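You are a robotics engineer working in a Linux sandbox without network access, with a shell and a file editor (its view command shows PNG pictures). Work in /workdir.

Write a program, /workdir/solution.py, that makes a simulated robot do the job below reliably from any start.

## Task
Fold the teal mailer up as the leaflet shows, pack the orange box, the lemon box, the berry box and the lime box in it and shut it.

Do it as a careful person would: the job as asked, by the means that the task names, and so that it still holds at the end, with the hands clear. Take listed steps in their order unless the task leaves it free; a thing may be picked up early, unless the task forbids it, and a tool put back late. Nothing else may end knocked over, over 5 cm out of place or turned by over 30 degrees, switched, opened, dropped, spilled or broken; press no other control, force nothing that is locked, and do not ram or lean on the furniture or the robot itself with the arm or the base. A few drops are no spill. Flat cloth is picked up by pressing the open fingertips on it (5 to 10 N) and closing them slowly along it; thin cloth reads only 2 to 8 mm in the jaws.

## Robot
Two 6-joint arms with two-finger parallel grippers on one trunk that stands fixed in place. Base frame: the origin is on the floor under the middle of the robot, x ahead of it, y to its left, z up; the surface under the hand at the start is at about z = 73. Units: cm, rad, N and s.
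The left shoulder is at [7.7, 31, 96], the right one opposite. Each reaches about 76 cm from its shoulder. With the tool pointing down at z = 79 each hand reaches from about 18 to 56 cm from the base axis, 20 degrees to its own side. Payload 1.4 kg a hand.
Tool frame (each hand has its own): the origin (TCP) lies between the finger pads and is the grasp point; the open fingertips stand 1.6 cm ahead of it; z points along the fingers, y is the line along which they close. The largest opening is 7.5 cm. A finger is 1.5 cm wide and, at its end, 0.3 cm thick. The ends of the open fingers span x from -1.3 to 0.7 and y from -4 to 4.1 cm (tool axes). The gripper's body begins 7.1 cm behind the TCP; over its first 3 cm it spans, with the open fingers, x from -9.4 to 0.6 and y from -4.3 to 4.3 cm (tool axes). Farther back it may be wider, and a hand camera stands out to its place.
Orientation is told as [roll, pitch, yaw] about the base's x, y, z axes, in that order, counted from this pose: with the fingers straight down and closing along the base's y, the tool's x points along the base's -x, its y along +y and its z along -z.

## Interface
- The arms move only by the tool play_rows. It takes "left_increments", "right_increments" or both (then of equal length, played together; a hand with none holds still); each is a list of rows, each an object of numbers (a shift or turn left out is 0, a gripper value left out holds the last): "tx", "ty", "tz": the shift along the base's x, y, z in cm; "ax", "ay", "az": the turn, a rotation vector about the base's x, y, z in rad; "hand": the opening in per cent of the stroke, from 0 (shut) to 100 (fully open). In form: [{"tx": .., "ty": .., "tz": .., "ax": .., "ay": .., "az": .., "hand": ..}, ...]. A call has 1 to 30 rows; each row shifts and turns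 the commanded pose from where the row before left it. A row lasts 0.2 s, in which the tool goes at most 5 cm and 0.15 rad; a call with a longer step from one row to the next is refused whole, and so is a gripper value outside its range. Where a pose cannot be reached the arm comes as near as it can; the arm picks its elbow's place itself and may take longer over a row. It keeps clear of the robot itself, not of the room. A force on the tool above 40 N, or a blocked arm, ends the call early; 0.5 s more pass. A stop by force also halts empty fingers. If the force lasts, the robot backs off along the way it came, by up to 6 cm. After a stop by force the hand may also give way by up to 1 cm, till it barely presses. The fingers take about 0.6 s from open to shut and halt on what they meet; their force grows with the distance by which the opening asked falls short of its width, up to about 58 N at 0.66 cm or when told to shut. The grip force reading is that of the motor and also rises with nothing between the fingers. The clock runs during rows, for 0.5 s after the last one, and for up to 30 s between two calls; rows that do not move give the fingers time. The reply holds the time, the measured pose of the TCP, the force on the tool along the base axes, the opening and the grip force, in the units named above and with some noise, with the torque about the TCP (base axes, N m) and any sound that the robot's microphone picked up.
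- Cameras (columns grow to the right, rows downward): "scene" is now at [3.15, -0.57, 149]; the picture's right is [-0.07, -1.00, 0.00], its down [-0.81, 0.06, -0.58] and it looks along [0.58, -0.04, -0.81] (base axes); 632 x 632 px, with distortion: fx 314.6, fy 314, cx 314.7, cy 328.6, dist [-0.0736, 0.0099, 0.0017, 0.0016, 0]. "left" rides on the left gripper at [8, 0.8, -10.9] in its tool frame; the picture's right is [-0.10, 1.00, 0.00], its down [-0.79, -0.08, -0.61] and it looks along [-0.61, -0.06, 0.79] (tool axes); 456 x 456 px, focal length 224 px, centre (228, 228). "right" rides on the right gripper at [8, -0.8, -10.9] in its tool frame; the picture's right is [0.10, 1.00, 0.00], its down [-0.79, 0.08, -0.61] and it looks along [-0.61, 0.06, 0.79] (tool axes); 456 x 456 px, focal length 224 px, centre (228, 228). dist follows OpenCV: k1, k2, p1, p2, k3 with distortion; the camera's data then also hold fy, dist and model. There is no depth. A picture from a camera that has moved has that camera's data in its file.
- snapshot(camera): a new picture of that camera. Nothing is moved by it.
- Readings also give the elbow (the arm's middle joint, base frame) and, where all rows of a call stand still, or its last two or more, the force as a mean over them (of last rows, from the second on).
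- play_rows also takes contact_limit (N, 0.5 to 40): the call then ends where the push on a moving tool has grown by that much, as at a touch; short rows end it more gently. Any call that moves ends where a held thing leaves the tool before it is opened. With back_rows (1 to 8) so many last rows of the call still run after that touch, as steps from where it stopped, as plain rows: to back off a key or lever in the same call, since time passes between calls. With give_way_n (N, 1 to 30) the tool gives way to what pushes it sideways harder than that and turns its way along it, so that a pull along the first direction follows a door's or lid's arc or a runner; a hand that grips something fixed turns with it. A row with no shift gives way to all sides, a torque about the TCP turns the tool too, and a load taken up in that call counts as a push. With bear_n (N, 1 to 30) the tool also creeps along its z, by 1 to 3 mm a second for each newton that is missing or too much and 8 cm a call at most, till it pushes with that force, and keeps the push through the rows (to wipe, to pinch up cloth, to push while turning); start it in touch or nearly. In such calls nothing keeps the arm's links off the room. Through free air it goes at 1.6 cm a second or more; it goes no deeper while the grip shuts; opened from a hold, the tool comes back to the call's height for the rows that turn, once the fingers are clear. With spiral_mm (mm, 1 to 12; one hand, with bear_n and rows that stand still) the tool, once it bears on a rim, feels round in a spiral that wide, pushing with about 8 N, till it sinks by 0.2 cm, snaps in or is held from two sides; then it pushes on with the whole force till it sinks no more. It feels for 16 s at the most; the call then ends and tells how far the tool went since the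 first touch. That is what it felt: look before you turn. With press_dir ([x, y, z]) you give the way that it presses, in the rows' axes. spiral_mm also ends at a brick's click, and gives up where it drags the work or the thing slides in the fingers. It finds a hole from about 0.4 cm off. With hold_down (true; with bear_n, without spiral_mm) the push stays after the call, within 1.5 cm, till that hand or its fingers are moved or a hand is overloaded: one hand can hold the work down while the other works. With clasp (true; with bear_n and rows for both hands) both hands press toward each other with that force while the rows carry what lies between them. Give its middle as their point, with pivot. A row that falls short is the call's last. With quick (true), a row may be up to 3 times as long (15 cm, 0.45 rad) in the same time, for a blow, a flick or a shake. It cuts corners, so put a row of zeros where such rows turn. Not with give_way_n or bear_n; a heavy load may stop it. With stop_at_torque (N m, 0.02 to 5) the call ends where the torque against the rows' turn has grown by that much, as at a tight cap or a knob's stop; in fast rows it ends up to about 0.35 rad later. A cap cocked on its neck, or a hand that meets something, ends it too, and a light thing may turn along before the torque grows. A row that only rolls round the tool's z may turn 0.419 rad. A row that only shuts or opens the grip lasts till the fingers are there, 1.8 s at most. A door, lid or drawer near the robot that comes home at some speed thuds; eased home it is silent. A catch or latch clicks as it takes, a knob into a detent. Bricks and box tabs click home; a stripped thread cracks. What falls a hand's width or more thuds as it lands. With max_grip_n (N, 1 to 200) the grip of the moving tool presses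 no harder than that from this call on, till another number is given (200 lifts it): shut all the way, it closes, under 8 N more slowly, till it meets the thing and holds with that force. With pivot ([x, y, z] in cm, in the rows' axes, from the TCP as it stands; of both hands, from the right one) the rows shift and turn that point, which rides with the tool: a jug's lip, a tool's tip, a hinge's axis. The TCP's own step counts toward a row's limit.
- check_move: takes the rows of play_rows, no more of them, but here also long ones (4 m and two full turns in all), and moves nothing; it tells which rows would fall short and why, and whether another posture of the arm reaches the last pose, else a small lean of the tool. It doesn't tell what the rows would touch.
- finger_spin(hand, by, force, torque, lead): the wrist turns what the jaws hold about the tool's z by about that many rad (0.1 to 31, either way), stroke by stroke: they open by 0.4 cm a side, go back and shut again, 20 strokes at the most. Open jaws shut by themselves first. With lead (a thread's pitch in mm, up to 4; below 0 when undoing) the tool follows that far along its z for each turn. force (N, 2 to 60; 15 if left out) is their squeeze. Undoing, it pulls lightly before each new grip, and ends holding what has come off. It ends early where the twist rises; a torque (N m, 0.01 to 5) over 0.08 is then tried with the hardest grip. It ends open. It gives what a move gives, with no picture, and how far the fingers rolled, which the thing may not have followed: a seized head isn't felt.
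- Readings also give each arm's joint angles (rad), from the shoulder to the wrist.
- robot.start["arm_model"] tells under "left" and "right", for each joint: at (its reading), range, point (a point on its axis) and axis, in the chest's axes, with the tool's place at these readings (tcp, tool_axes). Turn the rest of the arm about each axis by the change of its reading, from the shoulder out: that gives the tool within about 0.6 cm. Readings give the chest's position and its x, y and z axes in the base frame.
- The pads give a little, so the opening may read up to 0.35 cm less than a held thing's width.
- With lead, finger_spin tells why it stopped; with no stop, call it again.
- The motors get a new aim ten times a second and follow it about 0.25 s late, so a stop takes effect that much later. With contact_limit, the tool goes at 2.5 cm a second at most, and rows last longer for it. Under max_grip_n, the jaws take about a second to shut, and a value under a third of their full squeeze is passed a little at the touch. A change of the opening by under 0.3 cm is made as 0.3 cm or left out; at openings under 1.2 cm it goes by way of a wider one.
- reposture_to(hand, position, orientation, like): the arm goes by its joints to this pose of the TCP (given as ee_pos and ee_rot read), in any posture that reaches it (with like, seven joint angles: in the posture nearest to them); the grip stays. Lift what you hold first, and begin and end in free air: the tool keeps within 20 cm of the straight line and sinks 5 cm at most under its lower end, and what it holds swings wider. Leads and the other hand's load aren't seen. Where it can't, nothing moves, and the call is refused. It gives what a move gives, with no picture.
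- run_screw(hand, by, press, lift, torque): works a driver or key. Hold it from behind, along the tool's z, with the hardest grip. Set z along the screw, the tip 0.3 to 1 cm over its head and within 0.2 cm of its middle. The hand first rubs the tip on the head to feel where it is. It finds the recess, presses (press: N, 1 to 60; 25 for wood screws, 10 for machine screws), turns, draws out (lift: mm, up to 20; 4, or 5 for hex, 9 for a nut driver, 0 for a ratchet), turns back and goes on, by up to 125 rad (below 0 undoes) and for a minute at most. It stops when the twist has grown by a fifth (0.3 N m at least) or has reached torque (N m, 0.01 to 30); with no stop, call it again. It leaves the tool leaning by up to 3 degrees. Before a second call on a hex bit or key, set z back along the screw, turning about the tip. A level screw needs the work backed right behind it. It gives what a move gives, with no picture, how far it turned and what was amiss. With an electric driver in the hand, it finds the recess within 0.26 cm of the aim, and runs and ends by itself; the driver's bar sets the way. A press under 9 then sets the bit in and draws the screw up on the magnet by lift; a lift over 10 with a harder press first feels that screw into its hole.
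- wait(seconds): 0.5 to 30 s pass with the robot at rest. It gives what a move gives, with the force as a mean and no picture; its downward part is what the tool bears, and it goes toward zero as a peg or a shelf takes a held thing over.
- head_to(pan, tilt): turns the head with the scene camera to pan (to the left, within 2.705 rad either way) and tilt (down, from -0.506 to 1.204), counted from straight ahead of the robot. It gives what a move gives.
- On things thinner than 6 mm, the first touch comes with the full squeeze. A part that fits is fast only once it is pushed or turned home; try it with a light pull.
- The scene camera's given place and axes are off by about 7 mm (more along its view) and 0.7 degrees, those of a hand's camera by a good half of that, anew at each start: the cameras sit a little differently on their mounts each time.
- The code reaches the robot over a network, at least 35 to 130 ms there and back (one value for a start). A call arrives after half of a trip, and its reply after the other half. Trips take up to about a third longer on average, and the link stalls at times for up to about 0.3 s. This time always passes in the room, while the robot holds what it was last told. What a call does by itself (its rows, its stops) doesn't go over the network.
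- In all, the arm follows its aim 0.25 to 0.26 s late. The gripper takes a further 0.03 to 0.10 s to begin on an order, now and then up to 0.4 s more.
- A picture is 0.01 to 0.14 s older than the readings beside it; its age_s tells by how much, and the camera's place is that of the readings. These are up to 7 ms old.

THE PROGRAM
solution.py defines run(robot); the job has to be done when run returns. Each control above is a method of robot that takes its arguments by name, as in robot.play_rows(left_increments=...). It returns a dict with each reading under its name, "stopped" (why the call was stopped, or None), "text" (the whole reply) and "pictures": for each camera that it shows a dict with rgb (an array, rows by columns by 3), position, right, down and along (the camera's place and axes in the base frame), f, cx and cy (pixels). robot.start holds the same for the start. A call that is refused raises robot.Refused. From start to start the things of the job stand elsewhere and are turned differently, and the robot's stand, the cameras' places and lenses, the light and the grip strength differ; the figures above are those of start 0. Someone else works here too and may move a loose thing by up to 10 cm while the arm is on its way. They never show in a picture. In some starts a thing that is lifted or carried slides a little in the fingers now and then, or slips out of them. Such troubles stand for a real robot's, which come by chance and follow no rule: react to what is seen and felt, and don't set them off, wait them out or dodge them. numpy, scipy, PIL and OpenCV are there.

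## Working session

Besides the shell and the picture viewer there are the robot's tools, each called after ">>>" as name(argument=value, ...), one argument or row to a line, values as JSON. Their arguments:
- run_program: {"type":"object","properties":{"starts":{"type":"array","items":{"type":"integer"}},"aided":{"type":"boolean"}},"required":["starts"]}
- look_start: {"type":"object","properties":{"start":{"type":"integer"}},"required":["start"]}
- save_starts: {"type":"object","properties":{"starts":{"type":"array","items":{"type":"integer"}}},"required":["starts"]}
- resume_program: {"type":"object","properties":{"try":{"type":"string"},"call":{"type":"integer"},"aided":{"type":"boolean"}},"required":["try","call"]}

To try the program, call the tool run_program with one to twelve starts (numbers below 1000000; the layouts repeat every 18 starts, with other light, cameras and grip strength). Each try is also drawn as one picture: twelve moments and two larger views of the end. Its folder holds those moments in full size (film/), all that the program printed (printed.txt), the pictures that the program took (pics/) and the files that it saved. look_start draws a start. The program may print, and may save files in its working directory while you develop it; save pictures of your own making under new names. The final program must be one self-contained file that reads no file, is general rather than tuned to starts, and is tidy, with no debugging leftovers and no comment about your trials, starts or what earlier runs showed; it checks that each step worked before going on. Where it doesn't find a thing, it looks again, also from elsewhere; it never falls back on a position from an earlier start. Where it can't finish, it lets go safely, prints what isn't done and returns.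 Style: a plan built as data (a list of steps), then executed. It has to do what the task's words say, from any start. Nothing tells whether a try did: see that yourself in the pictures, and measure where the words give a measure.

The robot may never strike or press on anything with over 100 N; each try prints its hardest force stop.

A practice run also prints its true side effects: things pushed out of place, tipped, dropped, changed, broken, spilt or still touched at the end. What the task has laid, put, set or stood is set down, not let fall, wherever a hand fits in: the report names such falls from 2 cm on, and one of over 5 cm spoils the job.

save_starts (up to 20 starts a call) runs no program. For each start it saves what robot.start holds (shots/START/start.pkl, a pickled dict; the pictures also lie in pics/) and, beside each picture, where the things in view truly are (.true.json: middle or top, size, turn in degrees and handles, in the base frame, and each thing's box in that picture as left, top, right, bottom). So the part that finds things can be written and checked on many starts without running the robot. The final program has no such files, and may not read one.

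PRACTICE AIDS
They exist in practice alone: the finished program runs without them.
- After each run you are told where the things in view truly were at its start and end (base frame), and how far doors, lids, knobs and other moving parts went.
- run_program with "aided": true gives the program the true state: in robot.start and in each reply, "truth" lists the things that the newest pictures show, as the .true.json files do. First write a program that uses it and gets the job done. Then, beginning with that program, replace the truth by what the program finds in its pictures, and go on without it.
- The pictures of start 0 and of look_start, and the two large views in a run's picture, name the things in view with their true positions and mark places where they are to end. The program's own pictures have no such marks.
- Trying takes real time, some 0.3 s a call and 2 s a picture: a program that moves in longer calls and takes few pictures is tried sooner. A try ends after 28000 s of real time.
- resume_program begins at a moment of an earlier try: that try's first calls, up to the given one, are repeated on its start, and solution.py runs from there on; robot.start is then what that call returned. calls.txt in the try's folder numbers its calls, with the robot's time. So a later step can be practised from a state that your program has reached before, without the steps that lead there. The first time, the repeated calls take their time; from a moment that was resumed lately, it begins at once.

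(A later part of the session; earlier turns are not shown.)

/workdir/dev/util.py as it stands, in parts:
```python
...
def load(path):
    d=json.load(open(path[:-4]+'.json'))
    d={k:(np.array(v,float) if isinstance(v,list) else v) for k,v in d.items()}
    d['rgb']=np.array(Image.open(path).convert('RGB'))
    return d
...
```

View /workdir/pics/a.png

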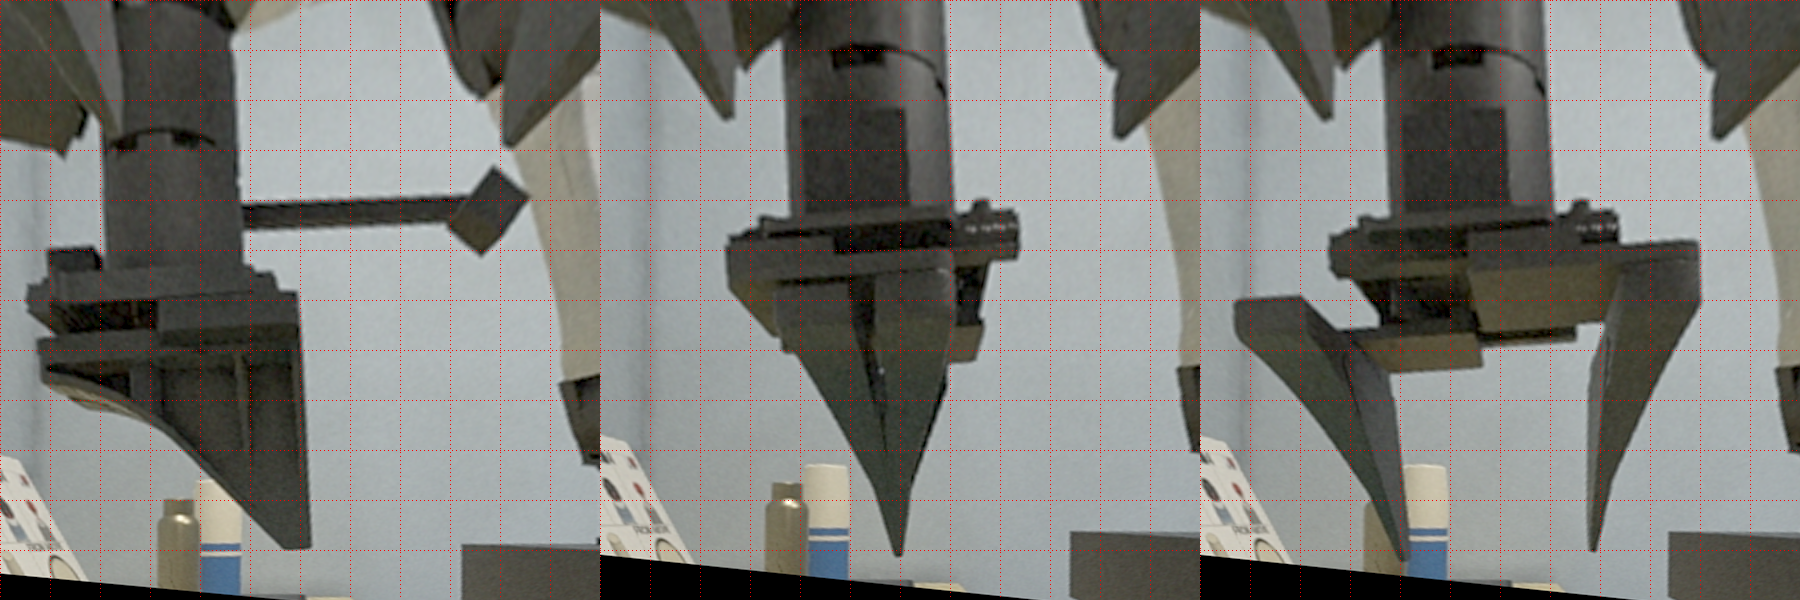

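```bash
mkdir -p /workdir/src && cd /workdir && cat > src/a_geom.py <<'EOF'
import cv2
import numpy as np
from scipy.ndimage import map_coordinates
from scipy.optimize import least_squares
from scipy.spatial.transform import Rotation

SIDES = {"left": -1, "right": 1}        # sign of each hand's side along the mailer's length
TABLE_Z = 73.0
UP = np.array([0.0, 0.0, 1.0])


class Trouble(Exception):
    """A step could not be done."""


# ---------------------------------------------------------------- geometry

def turn(vector):
    return cv2.Rodrigues(np.asarray(vector, float))[0]


def turn_vector(matrix):
    return Rotation.from_matrix(matrix).as_rotvec()


def about(axis, degrees):
    return turn(np.asarray(axis, float) * np.radians(degrees))


def unit(vector):
    vector = np.asarray(vector, float)
    return vector / np.linalg.norm(vector, axis=-1, keepdims=True)


def wrap(degrees, period=360.0):
    return (degrees + period / 2) % period - period / 2


FINGERS_DOWN = np.diag([-1.0, 1.0, -1.0])


def read_rotation(angles):
    return Rotation.from_euler("xyz", angles).as_matrix() @ FINGERS_DOWN


# ---------------------------------------------------------------- the mailer
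# Flat coordinates (cm): u along the floor's length, v toward the lid, w out of the inner face.

CARD = 0.16
WALL = 5.0              # height of the walls
HALF_V = 4.89           # creases of the front and back wall
EAR_U = 8.05            # creases of the ears
SIDE_U = 8.28           # creases of the outer side walls
LID_U = 7.46            # creases of the lid's wings
LID = 9.58              # depth of the lid


def _panels():
    """name: (parent, point on the crease, crease axis, outline), parents first."""
    def both(half):
        return half + [(-u, v) for u, v in reversed(half)]

    notch = [(1.1 * np.cos(a), -9.9 + 1.05 * np.sin(a)) for a in np.radians([70, 35, 0])]
    panels = {
        "floor": (None, (0, 0), (1, 0), both([(SIDE_U, -HALF_V), (SIDE_U, HALF_V)])),
        "front": ("floor", (0, -HALF_V), (-1, 0), both(notch + [(EAR_U, -9.9), (EAR_U, -HALF_V)])),
        "back": ("floor", (0, HALF_V), (1, 0), both([(EAR_U, HALF_V), (EAR_U, 9.89)])),
        "lid": ("back", (0, 9.89), (1, 0), both([(LID_U, 9.89), (LID_U, 19.47)])),
        "tuck": ("lid", (0, 19.47), (1, 0),
                 both([(7.0, 19.47), (7.0, 22.0), (6.75, 22.95), (6.0, 23.7), (5.0, 23.95)])),
    }
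    ear = [(EAR_U, 5.08), (12.15, 5.08), (12.5, 5.45), (12.5, 8.05), (10.2, 9.6), (EAR_U, 9.72)]
    right = {
        "front ear": ("front", EAR_U, [(u, -v) for u, v in reversed(ear)]),
        "back ear": ("back", EAR_U, ear),
        "outer": ("floor", SIDE_U, [(SIDE_U, -4.9), (13.29, -4.9), (13.29, 4.9), (SIDE_U, 4.9)]),
        "rim": ("{} outer", 13.29, [(13.29, -4.65), (13.76, -4.65), (13.76, 4.65), (13.29, 4.65)]),
        "inner": ("{} rim", 13.76, [(13.76, -4.62), (18.58, -4.32), (18.58, 4.32), (13.76, 4.62)]),
        "wing": ("lid", LID_U, [(LID_U, 10.0), (8.7, 10.5), (9.7, 11.3), (10.7, 12.5),
                                (11.58, 14.1), (11.58, 17.6), (LID_U, 19.0)]),
    }
    for side, s in SIDES.items():
        for name, (parent, crease, outline) in right.items():
            outline = [(s * u, v) for u, v in outline][::s]
            panels[f"{side} {name}"] = (parent.format(side), (s * crease, 0), (0, -s), outline)
    return {name: (parent, np.r_[point, 0.0], np.r_[axis, 0.0], np.c_[outline, np.zeros(len(outline))])
            for name, (parent, point, axis, outline) in panels.items()}


PANELS = _panels()


class Mailer:
    """Where the mailer lies (x, y, yaw) and how far each crease is folded, all angles in degrees."""

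    def __init__(self, values):
        self.values = {name: 0.0 for name in PANELS if name != "floor"} | values

    def __getitem__(self, key):
        return self.values[key]

    def but(self, changes):
        return Mailer(self.values | changes)

    @property
    def axes(self):
        return about(UP, self["yaw"])

    @property
    def origin(self):
        return np.array([self["x"], self["y"], TABLE_Z])

    def place(self, point):
        """From the mailer's axes (u, v, height over the table) to the base frame."""
        return np.asarray(point, float) @ self.axes.T + self.origin

    def local(self, point):
        return (np.asarray(point, float) - self.origin) @ self.axes

    def frames(self):
        """For each panel, the rotation and shift that take its flat coordinates to the base frame."""
        frames = {"floor": (self.axes, self.origin + UP * CARD / 2)}
        for name, (parent, point, axis, _) in PANELS.items():
            if parent:
                rot, shift = frames[parent]
                fold = about(axis, self[name])
                frames[name] = (rot @ fold, shift + rot @ (point - fold @ point))
        return frames

    def outlines(self):
        return {name: PANELS[name][3] @ rot.T + shift for name, (rot, shift) in self.frames().items()}


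# ---------------------------------------------------------------- arm kinematics

JOINTS = [0, 1, 3, 4, 5, 6]


class Chain:
    """The six joints of one arm."""

    def __init__(self, start, side):
        model = start["arm_model"][side]
        chest = np.array(start["chest position"], float)
        self.zero = np.array(model["at"])[JOINTS]
        self.limits = np.array(model["range"])[JOINTS]
        self.points = np.array(model["point"])[JOINTS] + chest
        self.axes = unit(np.array(model["axis"])[JOINTS])
        self.tcp = np.array(model["tcp"]) + chest
        self.tool = Rotation.from_matrix(np.array(model["tool_axes"]).T).as_matrix()

    def links(self, q):
        """The TCP, the tool's axes, and a point and the direction of each joint's axis."""
        rot, shift, points, axes = np.eye(3), np.zeros(3), [], []
        for point, axis, angle in zip(self.points, self.axes, q - self.zero):
            points.append(rot @ point + shift)
            axes.append(rot @ axis)
            step = turn(axis * angle)
            shift = shift + rot @ (point - step @ point)
            rot = rot @ step
        return rot @ self.tcp + shift, rot @ self.tool, np.array(points), np.array(axes)

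    def pose(self, q):
        return self.links(q)[:2]

    def solve(self, position, rotation, q, lever=20.0):
        """Joint angles near q for a pose, and by how much (cm) they miss it."""
        for _ in range(60):
            tcp, tool, points, axes = self.links(q)
            miss = np.r_[position - tcp, lever * cv2.Rodrigues(rotation @ tool.T)[0].ravel()]
            if np.linalg.norm(miss) < 0.005:
                break
            jac = np.vstack([np.cross(axes, tcp - points).T, lever * axes.T])
            step = np.linalg.solve(jac.T @ jac + 0.5 * np.eye(6), jac.T @ miss)
            q = q + step * min(1.0, 0.4 / np.abs(step).max())
        return q, np.linalg.norm(miss)
EOF
cat > src/b_vision.py <<'EOF'


# ---------------------------------------------------------------- pictures

class View:
    """A picture, with its camera's place and the colour measures that the searches use."""

    def __init__(self, camera, picture, joints=None):
        self.camera, self.joints, self.rgb = camera, joints, picture["rgb"]
        self.position = np.array(picture["position"], float)
        axes = np.array([picture["right"], picture["down"], picture["along"]], float).T
        self.axes = Rotation.from_matrix(axes).as_matrix()
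        self.told = (self.position, self.axes)
        self.focal = np.array([picture["f"], picture.get("fy", picture["f"])], float)
        self.centre = np.array([picture["cx"], picture["cy"]], float)
        self.dist = np.array(picture.get("dist", np.zeros(5)), float)
        self.smooth = cv2.GaussianBlur(self.rgb.astype(np.float32), (0, 0), 0.7)
        red, green, blue = np.moveaxis(self.smooth + 4, 2, 0)
        self.cyan = np.minimum(np.log(green / red), np.log(blue / red))
        self.yellow = np.minimum(np.log(green / blue), np.log(red / blue))
        self.contrast = blue - red

    def project(self, points):
        local = (np.asarray(points, float) - self.position) @ self.axes
        depth = np.maximum(local[..., 2], 1e-3)
        x, y = np.clip(local[..., 0] / depth, -1.5, 1.5), np.clip(local[..., 1] / depth, -1.5, 1.5)
        k1, k2, p1, p2, k3 = self.dist
        r2 = x * x + y * y
        gain = 1 + r2 * (k1 + r2 * (k2 + r2 * k3))
        bent = np.stack([x * gain + 2 * p1 * x * y + p2 * (r2 + 2 * x * x),
                         y * gain + p1 * (r2 + 2 * y * y) + 2 * p2 * x * y], -1)
        return bent * self.focal + self.centre

    def sample(self, image, pixels, outside=0.0):
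        return map_coordinates(image, [pixels[..., 1], pixels[..., 0]], order=1, cval=outside)

    def from_above(self, image, xs, ys, z):
        """The image as it would look on the level plane z, rows along xs and columns along ys."""
        grid = np.stack(np.broadcast_arrays(xs[:, None], ys[None, :], z), -1)
        pixels = self.project(grid).astype(np.float32)
        return cv2.remap(image, pixels[..., 0], pixels[..., 1], cv2.INTER_LINEAR)


TEAL, WOOD = 0.33, 0.28         # least cyan of the mailer, least yellow of the table


def find_blank(view):
    """The flat blank's rough place in a scene picture, and the share of it that shows as teal."""
    cell, reach = 0.5, 26
    xs, ys = np.arange(-10, 95, cell), np.arange(-60, 60, cell)
    teal = view.from_above((view.cyan > TEAL).astype(np.float32), xs, ys, TABLE_Z)
    wood = view.from_above((view.yellow > WOOD).astype(np.float32), xs, ys, TABLE_Z)
    size = int(2 * reach / cell) + 1
    best = (-np.inf, None)
    for yaw in range(-180, 180, 4):
        shape = np.zeros((size, size), np.uint8)
        for outline in Mailer({"x": reach, "y": reach, "yaw": yaw}).outlines().values():
            cv2.fillPoly(shape, [np.round(outline[:, 1::-1] / cell).astype(np.int32)], 1)
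        rim = cv2.dilate(shape, np.ones((9, 9))) - shape
        score = (cv2.matchTemplate(teal - wood, shape.astype(np.float32), cv2.TM_CCORR)
                 - cv2.matchTemplate(teal, rim.astype(np.float32), cv2.TM_CCORR)) / shape.sum()
        i, j = np.unravel_index(score.argmax(), score.shape)
        if score[i, j] > best[0]:
            best = (score[i, j], Mailer({"x": xs[i] + reach, "y": ys[j] + reach, "yaw": float(yaw)}))
    return best[1], best[0]


def _edge_points(spacing=0.45):
    """For each panel, points along its outline and the outward direction there."""
    result = {}
    for name, (_, _, _, outline) in PANELS.items():
        points, outward = [], []
        for a, b in zip(outline, np.roll(outline, -1, 0)):
            length = np.linalg.norm(b - a)
            if length > 0.9:
                for t in np.linspace(0.35 / length, 1 - 0.35 / length, int(length / spacing)):
                    points.append(a + t * (b - a))
                    outward.append(np.cross(b - a, UP) / length)
        result[name] = (np.array(points), np.array(outward))
    return result


EDGES = _edge_points()


class Edges:
    """Points of the mailer's outline, each matched to a place in one picture."""

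    def __init__(self, view, mailer, reach):
        self.view = view
        frames = mailer.frames()
        cover = np.zeros(view.cyan.shape, np.uint8)
        for outline in mailer.outlines().values():
            if ((outline - view.position) @ view.axes[:, 2]).min() > 1:
                cv2.fillPoly(cover, [np.round(view.project(outline) * 16).astype(np.int32)], 1, shift=4)
        self.matches = {}
        steps = np.arange(-reach - 2.5, reach + 2.6, 0.5)
        for name, (flat, outward) in EDGES.items():
            rot, shift = frames[name]
            points = flat @ rot.T + shift
            pixels = view.project(points)
            along = view.project(points + 0.05 * np.cross(UP, outward) @ rot.T) - pixels
            normal = unit(along[:, ::-1] * [1, -1] + 1e-9)
            normal *= np.sign(((view.project(points + 0.05 * outward @ rot.T) - pixels) * normal).sum(1))[:, None]
            face = np.sign(((view.project(points + 0.05 * rot[:, 2]) - pixels) * normal).sum(1))
            flat = flat + face[:, None] * UP * CARD / 2
            pixels = view.project(flat @ rot.T + shift)
            free = sum(view.sample(cover, pixels + k * normal, 1) for k in (2.5, 4.0)) == 0
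            line = pixels[:, None] + steps[:, None] * normal[:, None]
            cyan, yellow, contrast = (view.sample(image, line) for image in (view.cyan, view.yellow, view.contrast))
            drop = contrast[:, 4:-6] - contrast[:, 6:-4]
            peak = (drop >= contrast[:, 3:-7] - contrast[:, 5:-5]) & (drop > contrast[:, 5:-5] - contrast[:, 7:-3])
            found = peak & (cyan[:, :-10] > TEAL) & (yellow[:, 10:] > WOOD) & (drop > 0.2 * (contrast[:, :-10] - contrast[:, 10:]))
            pick = np.where(found, np.abs(steps[5:-5]), np.inf).argmin(1)
            keep = free & found.any(1) & ((points - view.position) @ view.axes[:, 2] > 3)
            if keep.any():
                window = np.take_along_axis(contrast, pick[:, None] + np.arange(1, 10), 1)
                weight = np.maximum(-np.diff(window, axis=1), 0) ** 2 + 1e-9
                offset = steps[pick + 5] + weight @ np.arange(-1.75, 1.8, 0.5) / weight.sum(1)
                self.matches[name] = (flat[keep], (pixels + offset[:, None] * normal)[keep], normal[keep])

    def misses(self, frames):
        """Distances (px) of the matched places from the outline."""
        if not self.matches:
            return np.zeros(0)
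        points = np.vstack([flat @ frames[name][0].T + frames[name][1] for name, (flat, _, _) in self.matches.items()])
        pixels, normals = (np.vstack([match[k] for match in self.matches.values()]) for k in (1, 2))
        return ((self.view.project(points) - pixels) * normals).sum(1)


def soften(misses, scale):
    """Residuals whose squares sum to a Cauchy loss."""
    return np.sign(misses) * np.sqrt(np.log1p((misses / scale) ** 2))


def fit_outline(views, unpack, spreads, reaches, extra=lambda x: []):
    """Fit parameters (about zero, with these spreads) to the mailer's outline in the pictures.

    unpack(x) places the views' cameras and returns the mailer. Gives x and each view's misses.
    """
    x = np.zeros(len(spreads))
    for reach in reaches:
        mailer = unpack(x)
        edges = [Edges(view, mailer, reach) for view in views]
        scale = max(0.6, reach / 5)

        def residuals(x):
            frames = unpack(x).frames()
            return np.concatenate([0.6 * soften(e.misses(frames), scale) for e in edges] + [x / spreads, extra(x)])

        x = least_squares(residuals, x, x_scale=spreads, max_nfev=6).x
    frames = unpack(x).frames()
    return x, [e.misses(frames) for e in edges]
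EOF
cat > dev/t_find.py <<'EOF'
import pickle,json,time
exec(open('src/a_geom.py').read()+open('src/b_vision.py').read())
from PIL import Image
for s in range(18):
    st=pickle.load(open(f'shots/{s}/start.pkl','rb'))
    tr=[t for t in json.load(open(f'shots/{s}/pics/000_scene.true.json'))['things'] if t['name']=='teal mailer']
    v=View('scene',st['pictures']['scene']); t0=time.time()
    m,sc=find_blank(v); t1=time.time()
    un=lambda x:m.but({'x':m['x']+x[0],'y':m['y']+x[1],'yaw':m['yaw']+x[2]})
    x,mi=fit_outline([v],un,np.array([2,2,5.]),[6,3,2]); m2=un(x)
    out=[]
    for c in('scene','left','right'):
        w=View(c,st['pictures'][c]); 
        p=w.project(m2.place([[u,vv,0] for u in range(-7,8) for vv in range(-8,22)])); cy=w.sample(w.cyan,p); 
        p=w.project(m2.place([[u,vv,0] for u in (-15,-13,13,15) for vv in range(19,25)])); ye=w.sample(w.yellow,p)
        dark=w.cyan[400:440,200:260].mean(),w.yellow[400:440,200:260].mean()
        out+=['cy %.2f ye %.2f'%(np.percentile(cy,85),np.percentile(ye,70))+(' g %.2f %.2f'%dark if c!='scene' else '')]
    print(s,'%.2f'%sc,np.round([m2['x']-tr[0]['centre'][0],m2['y']-tr[0]['centre'][1],wrap(m2['yaw']-tr[0]['yaw'])],1) if tr else None,len(mi[0]),'%.2f'%np.median(abs(mi[0])),'t %.1f %.1f'%(t1-t0,time.time()-t1),' | '.join(out))
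EOF
python3 dev/t_find.py
```

```text
0 0.82 [0.2 0.1 0.5] 244 0.38 t 0.2 0.2 cy 0.64 ye 0.64 | cy 0.64 ye 0.27 g -0.04 0.03 | cy 0.63 ye 0.63 g -0.01 0.01
1 0.69 [0.3 1.3 0.1] 159 0.15 t 0.2 0.1 cy 0.79 ye 0.48 | cy 0.77 ye 0.47 g 0.06 -0.13 | cy 0.80 ye -0.22 g 0.18 -0.30
2 0.84 [1.7 0.9 0.4] 177 0.24 t 0.2 0.1 cy 0.71 ye 0.57 | cy 0.74 ye 0.56 g 0.08 -0.11 | cy 0.71 ye 0.53 g 0.04 -0.06
3 0.72 [-0.6 -0.6  0.9] 168 0.23 t 0.2 0.1 cy 0.72 ye 0.49 | cy 0.75 ye 0.44 g 0.05 -0.13 | cy 0.77 ye 0.48 g 0.13 -0.25
4 0.85 [ 1.7  1.3 -0.2] 166 0.38 t 0.2 0.1 cy 0.87 ye 0.45 | cy 0.75 ye 0.53 g 0.08 -0.09 | cy 0.72 ye 0.56 g 0.05 -0.10
5 0.77 [-0.4 -1.8 -0.9] 199 0.13 t 0.2 0.1 cy 0.76 ye 0.51 | cy 0.77 ye 0.53 g 0.06 -0.12 | cy 0.75 ye 0.50 g 0.11 -0.20
6 0.92 [ 0.1 -0.5 -0.2] 189 0.53 t 0.2 0.2 cy 0.72 ye 0.55 | cy 0.72 ye 0.51 g -0.00 -0.01 | cy 0.68 ye 0.55 g -0.04 0.01
7 0.60 [ 0.5 -0.4 -0.4] 168 0.11 t 0.2 0.1 cy 0.66 ye 0.60 | cy 0.72 ye 0.24 g -0.01 0.01 | cy 0.71 ye 0.61 g 0.04 -0.04
8 0.76 [-0.7  1.5 -1.1] 200 0.34 t 0.2 0.1 cy 0.75 ye 0.53 | cy 0.75 ye 0.57 g 0.05 -0.06 | cy 0.76 ye 0.55 g 0.08 -0.13
9 0.90 [2.  0.8 0.4] 207 0.20 t 0.2 0.1 cy 0.79 ye 0.51 | cy 0.69 ye 0.50 g 0.03 -0.06 | cy 0.81 ye 0.52 g 0.13 -0.21
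10 0.92 [ 0.1  0.4 -0.3] 243 0.31 t 0.2 0.2 cy 0.74 ye 0.56 | cy 0.00 ye 0.60 g -0.02 0.02 | cy 0.76 ye 0.00 g 0.07 -0.09
11 0.86 [-0.1  0.7 -0.3] 181 0.13 t 0.2 0.2 cy 0.75 ye 0.52 | cy 0.77 ye 0.53 g 0.02 -0.04 | cy 0.67 ye 0.52 g 0.00 -0.06
12 0.85 [-0.4 -0.3 -0.3] 200 0.09 t 0.2 0.2 cy 0.79 ye 0.52 | cy 0.77 ye 0.57 g 0.03 -0.06 | cy 0.77 ye 0.53 g 0.10 -0.17
13 0.80 [-0.9  0.8 -0.6] 173 0.30 t 0.2 0.2 cy 0.67 ye 0.54 | cy 0.73 ye 0.56 g 0.03 -0.05 | cy 0.77 ye 0.53 g 0.09 -0.12
14 0.87 [-0.9 -0.2 -0.6] 206 0.13 t 0.2 0.2 cy 0.74 ye 0.57 | cy 0.71 ye 0.53 g 0.04 -0.05 | cy 0.73 ye 0.51 g 0.02 -0.04
15 0.85 [-0.9 -0.  -1. ] 159 0.46 t 0.1 0.1 cy 0.75 ye 0.51 | cy 0.76 ye 0.50 g 0.06 -0.09 | cy 0.78 ye 0.38 g 0.14 -0.22
16 0.88 [-0.6 -0.5  0.3] 255 0.08 t 0.2 0.1 cy 0.74 ye 0.54 | cy 0.00 ye 0.49 g 0.10 -0.11 | cy 0.79 ye 0.51 g 0.06 -0.07
17 0.89 [0.3 0.5 0.5] 255 0.11 t 0.2 0.1 cy 0.73 ye 0.56 | cy 0.62 ye 0.53 g 0.04 -0.04 | cy 0.71 ye 0.56 g -0.04 0.03
```

```bash
cd /workdir && cat > src/c_robot.py <<'EOF'


# ---------------------------------------------------------------- the arms

TIP = np.array([0.0, 0.0, 1.6])                 # end of the shut fingers, tool frame
STROKE = 7.5
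STIFFNESS = np.array([80.0, 70.0, 80.0, 10.0, 10.0, 10.0])              # N m / rad
FRICTION = np.array([0.004, 0.014, 0.0125, 0.009, 0.007, 0.0065])       # rad that a joint trails by
SAG = np.array([0.0, -0.005, 0.003, 0.003, 0.0, 0.0])
MIDDLE = np.array([0.6, 0.6, 1.6, 0.9, 1.57, 0.0])                      # a posture to start searches from


class Pose:
    """Where the fingertip is to be, the tool's axes, and the force (N) it is to press with there."""

    def __init__(self, tip, axes, force=(0, 0, 0), opening=None):
        self.tip, self.axes = np.array(tip, float), axes
        self.force, self.opening = np.array(force, float), opening

    def shifted(self, shift, force=(0, 0, 0), opening=None):
        return Pose(self.tip + shift, self.axes, force, opening)

    def toward(self, other, share):
        axes = turn(share * turn_vector(other.axes @ self.axes.T)) @ self.axes
        return Pose(self.tip + share * (other.tip - self.tip), axes,
                    self.force + share * (other.force - self.force), other.opening)


class Arm:
    """One arm: its calibration, its readings and what it was last told."""

    def __init__(self, start, side):
        self.side, self.chain = side, Chain(start, side)
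        self.offsets, self.mount = np.zeros(6), np.zeros(6)
        self.read(start)
        self.forget_aim()

    def read(self, reply):
        self.joints = np.array(reply[f"{self.side}_joint angles"], float)[JOINTS]
        self.opening = reply[f"{self.side}_opening"]
        self.told = (np.array(reply[f"{self.side}_ee_pos"], float), read_rotation(reply[f"{self.side}_ee_rot"]))

    def forget_aim(self):
        """Take the arm's present place for its aim, as the robot does after a stop."""
        self.aim = self.told
        self.wanted, self.lead, self.trim = self.joints.copy(), np.zeros(6), np.zeros(6)
        self.force = np.zeros(3)

    def pose_at(self, joints):
        tcp, axes = self.chain.pose(joints + self.offsets)
        return Pose(tcp + axes @ TIP, axes)

    @property
    def pose(self):
        return self.pose_at(self.joints)

    @property
    def goal(self):
        return self.pose_at(self.wanted).shifted(0, self.force)

    def solve(self, pose, near=None, margin=0.03):
        """The joint readings for a pose, or None where it is out of reach."""
        seed = MIDDLE if near is None else near + self.offsets
        q, miss = self.chain.solve(pose.tip - pose.axes @ TIP, pose.axes, seed)
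        q = q - self.offsets
        low, high = self.chain.limits.T
        inside = (q > low + margin).all() and (q < high - margin).all() and q[2] > 0.35 + margin
        return q if miss < 0.05 and inside else None

    def tip_jacobian(self, joints):
        tcp, tool, points, axes = self.chain.links(joints + self.offsets)
        return np.cross(axes, tcp + tool @ TIP - points).T

    def line(self, poses, step, swing):
        """(joints, force, opening) for each row of straight moves through the poses."""
        rows, last, joints = [], self.goal, self.wanted
        for pose in poses:
            angle = np.linalg.norm(turn_vector(pose.axes @ last.axes.T))
            count = max(1, int(np.ceil(max(np.linalg.norm(pose.tip - last.tip) / step, angle / swing))))
            for k in range(1, count + 1):
                between = last.toward(pose, k / count)
                joints = self.solve(between, joints, margin=0.0)
                if joints is None:
                    raise Trouble(f"the {self.side} hand cannot reach {between.tip.round(1)}")
                rows.append((joints, between.force, between.opening))
            last = pose
        return rows

    def sweep(self, pose, step=4.0, swing=0.13):
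        """The rows of a move that is straight in the joints."""
        joints = self.solve(pose, margin=0.0)
        if joints is None:
            raise Trouble(f"the {self.side} hand cannot reach {pose.tip.round(1)}")
        way = [self.pose_at(self.wanted + k / 8 * (joints - self.wanted)) for k in range(9)]
        length = max(np.linalg.norm(b.tip - a.tip) for a, b in zip(way, way[1:])) * 8
        angle = max(np.linalg.norm(turn_vector(b.axes @ a.axes.T)) for a, b in zip(way, way[1:])) * 8
        count = max(1, int(np.ceil(max(length / step, angle / swing))))
        return [(self.wanted + k / count * (joints - self.wanted), np.zeros(3), pose.opening)
                for k in range(1, count + 1)]

    def advance(self, joints, force):
        """Move the aim so that the joints come to these angles against friction and a force; gives the step."""
        self.lead = np.clip(self.lead + 3 * (joints - self.wanted), -FRICTION, FRICTION)
        self.wanted, self.force = joints, force
        bend = self.tip_jacobian(joints).T @ force / 100 / STIFFNESS
        low, high = self.chain.limits.T
        aim = self.chain.pose(np.clip(joints + self.lead + self.trim + bend - SAG, low + 0.01, high - 0.01))
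        step = np.r_[aim[0] - self.aim[0], turn_vector(aim[1] @ self.aim[1].T)]
        self.aim = aim
        return step


class Rig:
    """The robot: moves the calibrated arms and takes pictures."""

    def __init__(self, robot):
        self.robot = robot
        self.arms = {side: Arm(robot.start, side) for side in SIDES}
        self.scene_error = np.zeros(6)
        self.reply = robot.start

    def take(self, reply):
        self.reply = reply
        for arm in self.arms.values():
            arm.read(reply)

    def play(self, tracks, **options):
        """Play rows of (joints, force, opening), for one arm or for both at once."""
        count = max(len(rows) for rows in tracks.values())
        played = {side: [] for side in tracks}
        for k in range(count):
            rows = {side: rows[min(k, len(rows) - 1)] for side, rows in tracks.items()}
            steps = {side: self.arms[side].advance(*row[:2]) for side, row in rows.items()}
            parts = 1 + int(max(max(np.linalg.norm(s[:3]) / 4.9, np.linalg.norm(s[3:]) / 0.148) for s in steps.values()))
            for side, step in steps.items():
                row = dict(zip(("tx", "ty", "tz", "ax", "ay", "az"), map(float, step / parts)))
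                if rows[side][2] is not None:
                    row["hand"] = float(np.clip(100 * rows[side][2] / STROKE, 0, 100))
                played[side] += [row] * parts
        for first in range(0, max(map(len, played.values())), 30):
            reply = self.robot.play_rows(
                **{f"{side}_increments": rows[first:first + 30] for side, rows in played.items()}, **options)
            self.take(reply)
            if reply["stopped"] or "out of reach" in reply["text"]:
                for side in tracks:
                    self.arms[side].forget_aim()
                raise Trouble(f"a move was cut short: {reply['stopped'] or 'out of reach'}")

    def move(self, paths, step=2.0, swing=0.1, **options):
        """Straight moves through a list of poses for each named hand."""
        self.play({side: self.arms[side].line(poses, step, swing) for side, poses in paths.items()}, **options)

    def sweep(self, poses):
        self.play({side: self.arms[side].sweep(pose) for side, pose in poses.items()})

    def settle(self, *sides, within=0.12, tries=3):
        """Take out what the free hands still miss their goals by."""
        for _ in range(tries):
            arms = [self.arms[side] for side in sides]
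            arms = [arm for arm in arms if np.linalg.norm(arm.pose.tip - arm.goal.tip) > within]
            if not arms:
                return
            for arm in arms:
                miss = arm.wanted - arm.joints
                moving = np.abs(miss) > 0.0015
                arm.trim = np.where(moving, arm.trim + miss * 0.8, arm.trim)
                arm.lead = np.where(moving & (miss * arm.lead < 0), 0.6 * FRICTION * np.sign(miss), arm.lead)
            self.play({arm.side: [(arm.wanted, arm.force, None)] for arm in arms})

    def look(self, camera):
        picture = self.robot.snapshot(camera=camera)["pictures"][camera]
        view = View(camera, picture, None if camera == "scene" else self.arms[camera].joints)
        self.place_camera(view)
        return view

    def place_camera(self, view):
        """Put a view's camera where the calibration has it."""
        position, axes = view.told
        if view.camera == "scene":
            view.position, view.axes = position + self.scene_error[:3], turn(self.scene_error[3:]) @ axes
            return
        arm = self.arms[view.camera]
        told_tcp, told_tool = arm.chain.pose(view.joints)
        tcp, tool = arm.chain.pose(view.joints + arm.offsets)
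        view.position = tcp + tool @ (told_tool.T @ (position - told_tcp) + arm.mount[:3])
        view.axes = tool @ turn(arm.mount[3:]) @ told_tool.T @ axes


def tool_axes(yaw, lean=0.0, toward=0.0):
    """Fingers down with the camera on the side `yaw`, then leaned so that they point by `lean` to the side `toward`."""
    side = about(UP, toward) @ [1.0, 0.0, 0.0]
    return about(np.cross(side, UP), lean) @ about(UP, yaw + 180) @ FINGERS_DOWN
EOF
cat > src/d_cal.py <<'EOF'


def calibrate(rig, views, mailer):
    """Fit the blank's place, the joints' offsets and the cameras' errors to pictures of the flat blank."""
    arms = list(rig.arms.values())
    before = np.concatenate([np.r_[arm.offsets, arm.mount] for arm in arms] + [rig.scene_error])
    per_arm = np.r_[[0.025] * 6, [0.3] * 3, [0.006] * 3]
    spreads = np.r_[per_arm, per_arm, [0.7] * 3, [0.012] * 3]

    def unpack(x):
        values = before + x[3:]
        for k, arm in enumerate(arms):
            arm.offsets, arm.mount = values[12 * k:12 * k + 6], values[12 * k + 6:12 * k + 12]
        rig.scene_error = values[24:]
        for view in views:
            rig.place_camera(view)
        return mailer.but({"x": mailer["x"] + x[0], "y": mailer["y"] + x[1], "yaw": mailer["yaw"] + x[2]})

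    x, misses = fit_outline(views, unpack, np.r_[3.0, 3.0, 5.0, spreads], [24, 14, 8, 4, 2.5, 2])
    return unpack(x), misses
EOF
cat > dev/dbg.py <<'EOF'


import pickle, time
LOG=[]
SHORT={'front wall':'front','back wall':'back','lid':'lid','tuck flap':'tuck'}
for _s in SIDES:
    SHORT.update({f'{_s} front ear':f'{_s} front ear',f'{_s} back ear':f'{_s} back ear',f'{_s} outer wall':f'{_s} outer',f'{_s} wall top':f'{_s} rim',f'{_s} inner wall':f'{_s} inner',f'{_s} lid wing':f'{_s} wing'})
def truth_of(reply):
    v={}
    for t in reply.get('truth') or []:
        if t['name']=='teal mailer': v.update(x=t['centre'][0],y=t['centre'][1],yaw=t['yaw'],tilt=t['tilt'],z=t['centre'][2])
        elif t['name'][12:] in SHORT: v[SHORT[t['name'][12:]]]=t['now']
    return v
def brief(v):
    ab=lambda k:''.join(w[0] for w in k.split()) if ' ' in k else k
    return ' '.join(f'{ab(k)}={x:g}' for k,x in v.items() if abs(x)>=1)
def show(rig,m,tag,sides=('left','right')):
    s=f"{tag} t{rig.reply['time_s']:.0f}"
    for h in sides:
        a=rig.arms[h]
        s+=f" {h[0].upper()}{np.round(m.local(a.pose.tip),2)} e{np.round((a.pose.tip-a.goal.tip)@m.axes,1)} F{np.round(np.array(rig.reply[h+'_contact_force'])@m.axes).astype(int)}"
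    snd=[str(v) for k,v in rig.reply.items() if 'sound' in k or 'hear' in k]
    print(s,'|',brief(truth_of(rig.reply)),*snd)
def keep(rig,m,name='state.pkl'):
    pickle.dump(dict(arms={h:{k:v for k,v in a.__dict__.items() if k!='chain'} for h,a in rig.arms.items()},chains={h:a.chain.__dict__ for h,a in rig.arms.items()},scene=rig.scene_error,m=m.values),open(name,'wb'))
def setup(robot):
    rig=Rig(robot)
    def home(h): return Pose([24,-26*SIDES[h],92],tool_axes(180),opening=0)
    rig.sweep({h:home(h) for h in SIDES})
    sv=rig.look('scene'); m,sc=find_blank(sv); views=[sv]
    for h,s in SIDES.items():
        for u,v,z,yaw,lean,tw in ((0,0,17,180,0,0),(5*s,12,12,180,10,0),(3*s,2,10,180+s*80,0,0),(10*s,0,12,180+s*140,10,90*s),(6*s,-3,11,180-s*30,25,90*s)):
            p=Pose(m.place([u,v,z]),tool_axes(yaw,lean,tw))
            if rig.arms[h].solve(p) is None: print('skip',h,u,v); continue
            rig.sweep({h:p}); views.append(rig.look(h))
        rig.sweep({h:home(h)})
    t0=time.time(); m,mi=calibrate(rig,views,m)
    print('cal',time.time()-t0,[(len(k),round(float(np.median(abs(k))),2)) for k in mi],brief(m.values)[:60],'truth',brief(truth_of(rig.reply)))
    for h,a in rig.arms.items(): print(h,np.degrees(a.offsets).round(1),a.mount[:3].round(2),np.degrees(a.mount[3:]).round(2))
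    return rig,m
def mp(m,p,yaw,lean=0,toward=0,f=(0,0,0),op=None):
    return Pose(m.place(p),m.axes@tool_axes(yaw,lean,toward),m.axes@np.array(f,float),op)
EOF
cat > dev/e3.py <<'EOF'
def run(robot):
    rig,m=setup(robot)
    rig.look('scene')
    # left hand holds the floor
    rig.sweep({'left':mp(m,[-4,0,8],-90)})
    rig.move({'left':[mp(m,[-4,0,1],-90)]}); show(rig,m,'above',['left'])
    rig.settle('left'); show(rig,m,'settled',['left'])
    rig.move({'left':[mp(m,[-4,0,0.1],-90,f=(0,0,-10))]},step=0.5); show(rig,m,'hold',['left'])
    # right hand: edge lift of the right side, camera side toward the mailer is not possible: use the fingers' flank
    R=lambda u,z,f=(0,0,0):mp(m,[u,-2.5,z],-90,f=f)
    rig.sweep({'right':R(20.5,8)})
    rig.move({'right':[R(20.5,1)]}); rig.settle('right'); show(rig,m,'above',['right'])
    rig.move({'right':[R(20.0,0,(0,0,-2))]},step=0.5); show(rig,m,'down',['right'])
    rig.look('right')
    for u in (19.3,18.7,18.2,17.5,17):
        rig.move({'right':[R(u,0,(0,0,-2))]},step=0.5); show(rig,m,'push',['right'])
    rig.look('right')
    for z in (0.2,0.5,1,1.5,2,3):
        rig.move({'right':[R(17-z*0.3,z)]},step=0.5); show(rig,m,'lift',['right'])
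    rig.look('right'); rig.look('scene'); show(rig,m,'end')
EOF
cat > dev/mk.sh <<'EOF'
#!/bin/sh
cd /workdir && cat src/a_geom.py src/b_vision.py src/c_robot.py src/d_cal.py dev/dbg.py "$@" > solution.py && echo 'print("\n"*0)' >/dev/null
EOF
chmod +x dev/mk.sh; dev/mk.sh dev/e3.py
```

```text
(no output)
```

>>> run_program(
  starts=[0],
  aided=true,
)

```text
start 0: the program ran to its end; ended at 68 s after 48 calls; force stops 0; side effects: sampler is still touched; picture: runs/006_start0/film.png
truly, at the start (base frame, cm): teal mailer middle [37.1, -0.8, 73.1], turned -73.0 degrees; orange box middle [58.7, 29.6, 73.9], turned -70.0 degrees; teal mailer inside top [37.4, -0.7, 73.2], turned -73.0 degrees; lemon box middle [55.3, -36.3, 73.9], turned -177.0 degrees; berry box middle [52.1, 15.4, 74.1], turned 45.0 degrees; lime box middle [53.8, -25.6, 73.9], turned -147.0 degrees; teal mailer right front ear middle [33.1, -12.6, 73.1], turned to -0.0 degrees (shut 90.0, open 0.0); teal mailer right inner wall middle [41.8, -16.3, 73.1], turned to -0.0 degrees (shut 90.0, open 0.0); teal mailer right wall top middle [41.1, -13.7, 73.1], turned to -0.0 degrees (shut 90.0, open 0.0); teal mailer right outer wall middle [40.2, -11.1, 73.1], turned to -0.0 degrees (shut 90.0, open 0.0); teal mailer right back ear middle [47.0, -8.3, 73.1], turned to 0.0 degrees (shut 90.0, open 0.0); teal mailer front wall middle [30.0, -2.9, 73.1], turned to -0.0 degrees (shut 90.0, open 0.0); teal mailer back wall middle [44.1, 1.4, 73.1], turned to -0.0 degrees (shut 90.0, open 0.0); mill crank middle [44.0, 50.3, 76.1], turned -90.0 degrees; teal mailer right lid wing middle [54.0, -5.3, 73.1], turned to 0.0 degrees (shut 90.0, open 0.0); ring burr middle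 [38.5, 58.5, 74.3], turned -120.0 degrees
truly, at the end (base frame, cm): teal mailer middle [37.1, -0.8, 73.1], turned -73.0 degrees; orange box middle [58.7, 29.6, 73.9], turned -70.0 degrees; teal mailer inside top [37.4, -0.7, 73.2], turned -73.0 degrees; lemon box middle [55.3, -36.3, 73.9], turned -177.0 degrees; berry box middle [52.1, 15.4, 74.1], turned 45.0 degrees; lime box middle [53.8, -25.6, 73.9], turned -147.0 degrees; teal mailer right inner wall middle [41.8, -16.3, 73.1], turned to -0.3 degrees (shut 90.0, open 0.0); teal mailer right wall top middle [41.0, -13.7, 73.1], turned to -0.4 degrees (shut 90.0, open 0.0); teal mailer left outer wall middle [33.9, 9.5, 73.1], turned to 0.0 degrees (shut 90.0, open 0.0); teal mailer right outer wall middle [40.2, -11.1, 73.1], turned to 0.4 degrees (shut 90.0, open 0.0); teal mailer back wall middle [44.1, 1.4, 73.1], turned to 0.0 degrees (shut 90.0, open 0.0); teal mailer front wall middle [30.0, -2.9, 73.1], turned to 0.0 degrees (shut 90.0, open 0.0); teal mailer left back ear middle [41.0, 11.0, 73.1], turned to 0.0 degrees (shut 90.0, open 0.0); teal mailer right front ear middle [33.1, -12.6, 73.1], turned to 0.0 degrees (shut 90.0, open 0.0); teal mailer left wall top middle [33.1, 12.2, 73.1], turned to -0.0 degrees (shut 90.0, open 0.0); teal mailer left front ear middle [27.2, 6.8, 73.1], turned to 0.0 degrees (shut 90.0, open 0.0)
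truly, parts that move: teal mailer right front ear turns from 90 (shut) to 0 (open) degrees: -0 at the start, -0 to -0 on the way, 0 at the end; teal mailer right inner wall turns from 90 (shut) to 0 (open) degrees: -0 at the start, -0.3 to 7.6 on the way, -0.3 at the end; teal mailer right wall top turns from 90 (shut) to 0 (open) degrees: -0 at the start, -0.4 to 7.8 on the way, -0.4 at the end; teal mailer right outer wall turns from 90 (shut) to 0 (open) degrees: -0 at the start, -0 to 2.3 on the way, 0.4 at the end; teal mailer right back ear turns from 90 (shut) to 0 (open) degrees: 0 at the start, 0 to 0 on the way, 0 at the end; teal mailer front wall turns from 90 (shut) to 0 (open) degrees: -0 at the start, -0 to -0 on the way, 0 at the end; teal mailer back wall turns from 90 (shut) to 0 (open) degrees: -0 at the start, -0 to -0 on the way, 0 at the end; teal mailer right lid wing turns from 90 (shut) to 0 (open) degrees: 0 at the start, 0 to 0 on the way, 0 at the end
skip right 5 12
cal 8.628386735916138 [(242, 0.06), (204, 0.27), (115, 0.61), (150, 0.68), (167, 0.36), (195, 0.31), (220, 0.18), (184, 0.35), (157, 0.21), (187, 0.19)] x=37.2036 y=-1.21545 yaw=-73.8042 truth x=37.1 yaw=-73 z=73.1
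left [ 0.5  0.1  0.  -1.5 -0.4  0.9] [0.06 0.14 0.19] [-0.23 -0.26 -0.07]
right [-2.5 -0.1  1.   0.8 -2.5  0.7] [ 0.5  -0.11 -0.06] [ 0.33 -0.    0.07]
above t48 L[-4.03 -0.12  0.79] e[-0.  -0.1 -0.2] F[0 0 2] | x=37.1 yaw=-73 z=73.1
settled t50 L[-3.98  0.04  1.06] e[0.  0.  0.1] F[-1  0 -1] | x=37.1 yaw=-73 z=73.1
hold t51 L[-3.89  0.3   0.02] e[ 0.1  0.3 -0.1] F[-1 -1 13] | x=37.1 yaw=-73 z=73.1
above t55 R[20.58 -2.51  0.91] e[ 0.1 -0.  -0.1] F[ 0 -2 -1] | x=37.1 yaw=-73 z=73.1
down t57 R[20.07 -2.4  -0.28] e[ 0.1  0.1 -0.3] F[0 0 5] | x=37.1 yaw=-73 z=73.1
push t58 R[20.06 -2.38 -0.2 ] e[ 0.8  0.1 -0.2] F[2 1 4] | x=37.1 yaw=-73 z=73.1
push t59 R[19.86 -2.29 -0.16] e[ 1.2  0.2 -0.2] F[3 1 3] | x=37.1 yaw=-73 z=73.1
push t60 R[19.66 -2.33 -0.22] e[ 1.5  0.2 -0.2] F[3 0 3] | x=37.1 yaw=-73 z=73.1
push t61 R[19.18 -2.32 -0.22] e[ 1.7  0.2 -0.2] F[3 0 4] | x=37.1 yaw=-73 z=73.1
push t62 R[18.65 -2.28 -0.18] e[ 1.7  0.2 -0.2] F[ 4 -1  4] | x=37.1 yaw=-73 z=73.1
lift t63 R[18.73 -2.36 -0.09] e[ 1.8  0.1 -0.3] F[ 3  3 -2] | x=37.1 yaw=-73 z=73.1
lift t64 R[18.66 -2.36  0.44] e[ 1.8  0.1 -0.1] F[ 3  0 -1] | x=37.1 yaw=-73 z=73.1 ri=1.7 rr=1.8 ro=1.2
lift t65 R[18.51 -2.29  1.11] e[1.8 0.2 0.1] F[ 3  0 -1] | x=37.1 yaw=-73 z=73.1 ri=4.9 rr=5 ro=1.9
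lift t66 R[18.43 -2.31  1.68] e[1.9 0.2 0.2] F[4 1 0] | x=37.1 yaw=-73 z=73.1 ri=7.6 rr=7.8 ro=2.3
lift t67 R[16.72 -2.18  2.18] e[0.3 0.3 0.2] F[ 0  2 -2] | x=37.1 yaw=-73 z=73.1
lift t68 R[16.43 -2.19  3.08] e[0.3 0.3 0.1] F[ 0  0 -2] | x=37.1 yaw=-73 z=73.1
end t68 L[-4.    0.29 -0.05] e[-0.   0.3 -0.1] F[-1  0 13] R[16.43 -2.19  3.08] e[0.3 0.3 0.1] F[ 0  0 -2] | x=37.1 yaw=-73 z=73.1
```

```bash
cd /workdir && R=$(ls -d runs/* | tail -1); head -c 1500 $R/printed.txt
```

```text
skip right 5 12
cal 8.628386735916138 [(242, 0.06), (204, 0.27), (115, 0.61), (150, 0.68), (167, 0.36), (195, 0.31), (220, 0.18), (184, 0.35), (157, 0.21), (187, 0.19)] x=37.2036 y=-1.21545 yaw=-73.8042 truth x=37.1 yaw=-73 z=73.1
left [ 0.5  0.1  0.  -1.5 -0.4  0.9] [0.06 0.14 0.19] [-0.23 -0.26 -0.07]
right [-2.5 -0.1  1.   0.8 -2.5  0.7] [ 0.5  -0.11 -0.06] [ 0.33 -0.    0.07]
above t48 L[-4.03 -0.12  0.79] e[-0.  -0.1 -0.2] F[0 0 2] | x=37.1 yaw=-73 z=73.1
settled t50 L[-3.98  0.04  1.06] e[0.  0.  0.1] F[-1  0 -1] | x=37.1 yaw=-73 z=73.1
hold t51 L[-3.89  0.3   0.02] e[ 0.1  0.3 -0.1] F[-1 -1 13] | x=37.1 yaw=-73 z=73.1
above t55 R[20.58 -2.51  0.91] e[ 0.1 -0.  -0.1] F[ 0 -2 -1] | x=37.1 yaw=-73 z=73.1
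down t57 R[20.07 -2.4  -0.28] e[ 0.1  0.1 -0.3] F[0 0 5] | x=37.1 yaw=-73 z=73.1
push t58 R[20.06 -2.38 -0.2 ] e[ 0.8  0.1 -0.2] F[2 1 4] | x=37.1 yaw=-73 z=73.1
push t59 R[19.86 -2.29 -0.16] e[ 1.2  0.2 -0.2] F[3 1 3] | x=37.1 yaw=-73 z=73.1
push t60 R[19.66 -2.33 -0.22] e[ 1.5  0.2 -0.2] F[3 0 3] | x=37.1 yaw=-73 z=73.1
push t61 R[19.18 -2.32 -0.22] e[ 1.7  0.2 -0.2] F[3 0 4] | x=37.1 yaw=-73 z=73.1
push t62 R[18.65 -2.28 -0.18] e[ 1.7  0.2 -0.2] F[ 4 -1  4] | x=37.1 yaw=-73 z=73.1
lift t63 R[18.73 -2.36 -0.09] e[ 1.8  0.1 -0.3] F[ 3  3 -2] | x=37.1 yaw=-73 z=73.1
lift t64 R[18.66 -2.36  0.44] e[ 1.8  0.1 -0.1] F[ 3  0 -1] | x=37.1 yaw=-73 z=73.1 ri=1.7 rr=1.8 ro=1.2
lift t65 R[18.51 -2.29  1.11] e[1.8 0.2 0.1] F[ 3  0 -1] | x=37.1 yaw=-73 z=73.1 ri=4.9 rr=5 ro=1.9
lift
```

```bash
cd /workdir && cat >> dev/dbg.py <<'EOF'
def quick(robot):
    rig=Rig(robot)
    rig.sweep({h:Pose([24,-26*SIDES[h],92],tool_axes(180),opening=0) for h in SIDES})
    for h,o,mo in (('left',[0.5,0.1,0.,-1.5,-0.4,0.9],[0.06,0.14,0.19,-0.23,-0.26,-0.07]),('right',[-2.5,-0.1,1.,0.8,-2.5,0.7],[0.5,-0.11,-0.06,0.33,0,0.07])):
        rig.arms[h].offsets=np.radians(o); rig.arms[h].mount=np.r_[mo[:3],np.radians(mo[3:])]
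    m=Mailer({'x':37.2036,'y':-1.21545,'yaw':-73.8042}); rig.look('scene')
    return rig,m
def fp(m,p,yaw,lean,toward,out,f=(0,0,0),op=7.5):
    "pose that puts the inner corner of the finger on the side `out` at p"
    P=mp(m,p,yaw,lean,toward,f,op); y=P.axes[:,1]*np.sign(P.axes[:,1]@m.axes@np.array(out,float))
    P.tip=P.tip-y*op/2
    return P
def tr(rig,*keys):
    t=truth_of(rig.reply); return ' '.join('%g'%t.get(k,np.nan) for k in keys)
def corner(rig,m,h,out,op=7.5):
    P=rig.arms[h].pose; y=P.axes[:,1]*np.sign(P.axes[:,1]@m.axes@np.array(out,float))
    return np.round(m.local(P.tip+y*op/2),2)
EOF
cat > dev/e4.py <<'EOF'
def run(robot):
    rig,m=quick(robot)
    rig.sweep({'left':mp(m,[-6,2,8],-90,25,0)})
    rig.move({'left':[mp(m,[-6,2,1],-90,25,0),mp(m,[-6,2,0.1],-90,25,0,f=(0,0,-10))]}); show(rig,m,'hold',['left'])
    o=(0,-1,0)
    R=lambda v,z,lean=3,f=(0,0,0):fp(m,[4,v,z],0,lean,90,o,f)
    def mv(tag,*P,**k):
        rig.move({'right':list(P)},**k); print(tag,corner(rig,m,'right',o),np.round(np.array(rig.reply['right_contact_force'])@m.axes),tr(rig,'x','y','front'))
    rig.sweep({'right':R(-11,8)})
    mv('above',R(-11,1)); rig.settle('right')
    mv('down',R(-10.8,0,3,(0,0,-1.5)),step=0.5)
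    mv('push',R(-9.9,0,3,(0,4,-1.5)),step=0.3)
    rig.look('right')
    def arc(a,lean,F=3,r=5.0):
        c,s=np.cos(np.radians(a)),np.sin(np.radians(a))
        return R(-4.89-r*c,r*s,lean,(0,F*c,-F*s))
    for a in (4,8,14,20,28,36,45):
        mv('arc%d'%a,arc(a,3+a*0.5),step=0.5)
    rig.look('right')
    for v,z in ((-8,3.3),(-7,3.3),(-6,3.5),(-5,3.7)):
        mv('push',R(v,z,25),step=0.5)
    rig.look('scene')
    mv('back',R(-9,3.7,25),step=1)
    for v in (-4,-3,-2):
        mv('push',R(v,3.3,40),step=1)
        mv('back',R(-9,3.7,25),step=1)
    rig.take(robot.wait(seconds=10)); mv('wait',R(-9,3.7,25))
    rig.look('scene'); rig.look('right')
EOF
dev/mk.sh dev/e4.py
```

```text
(no output)
```

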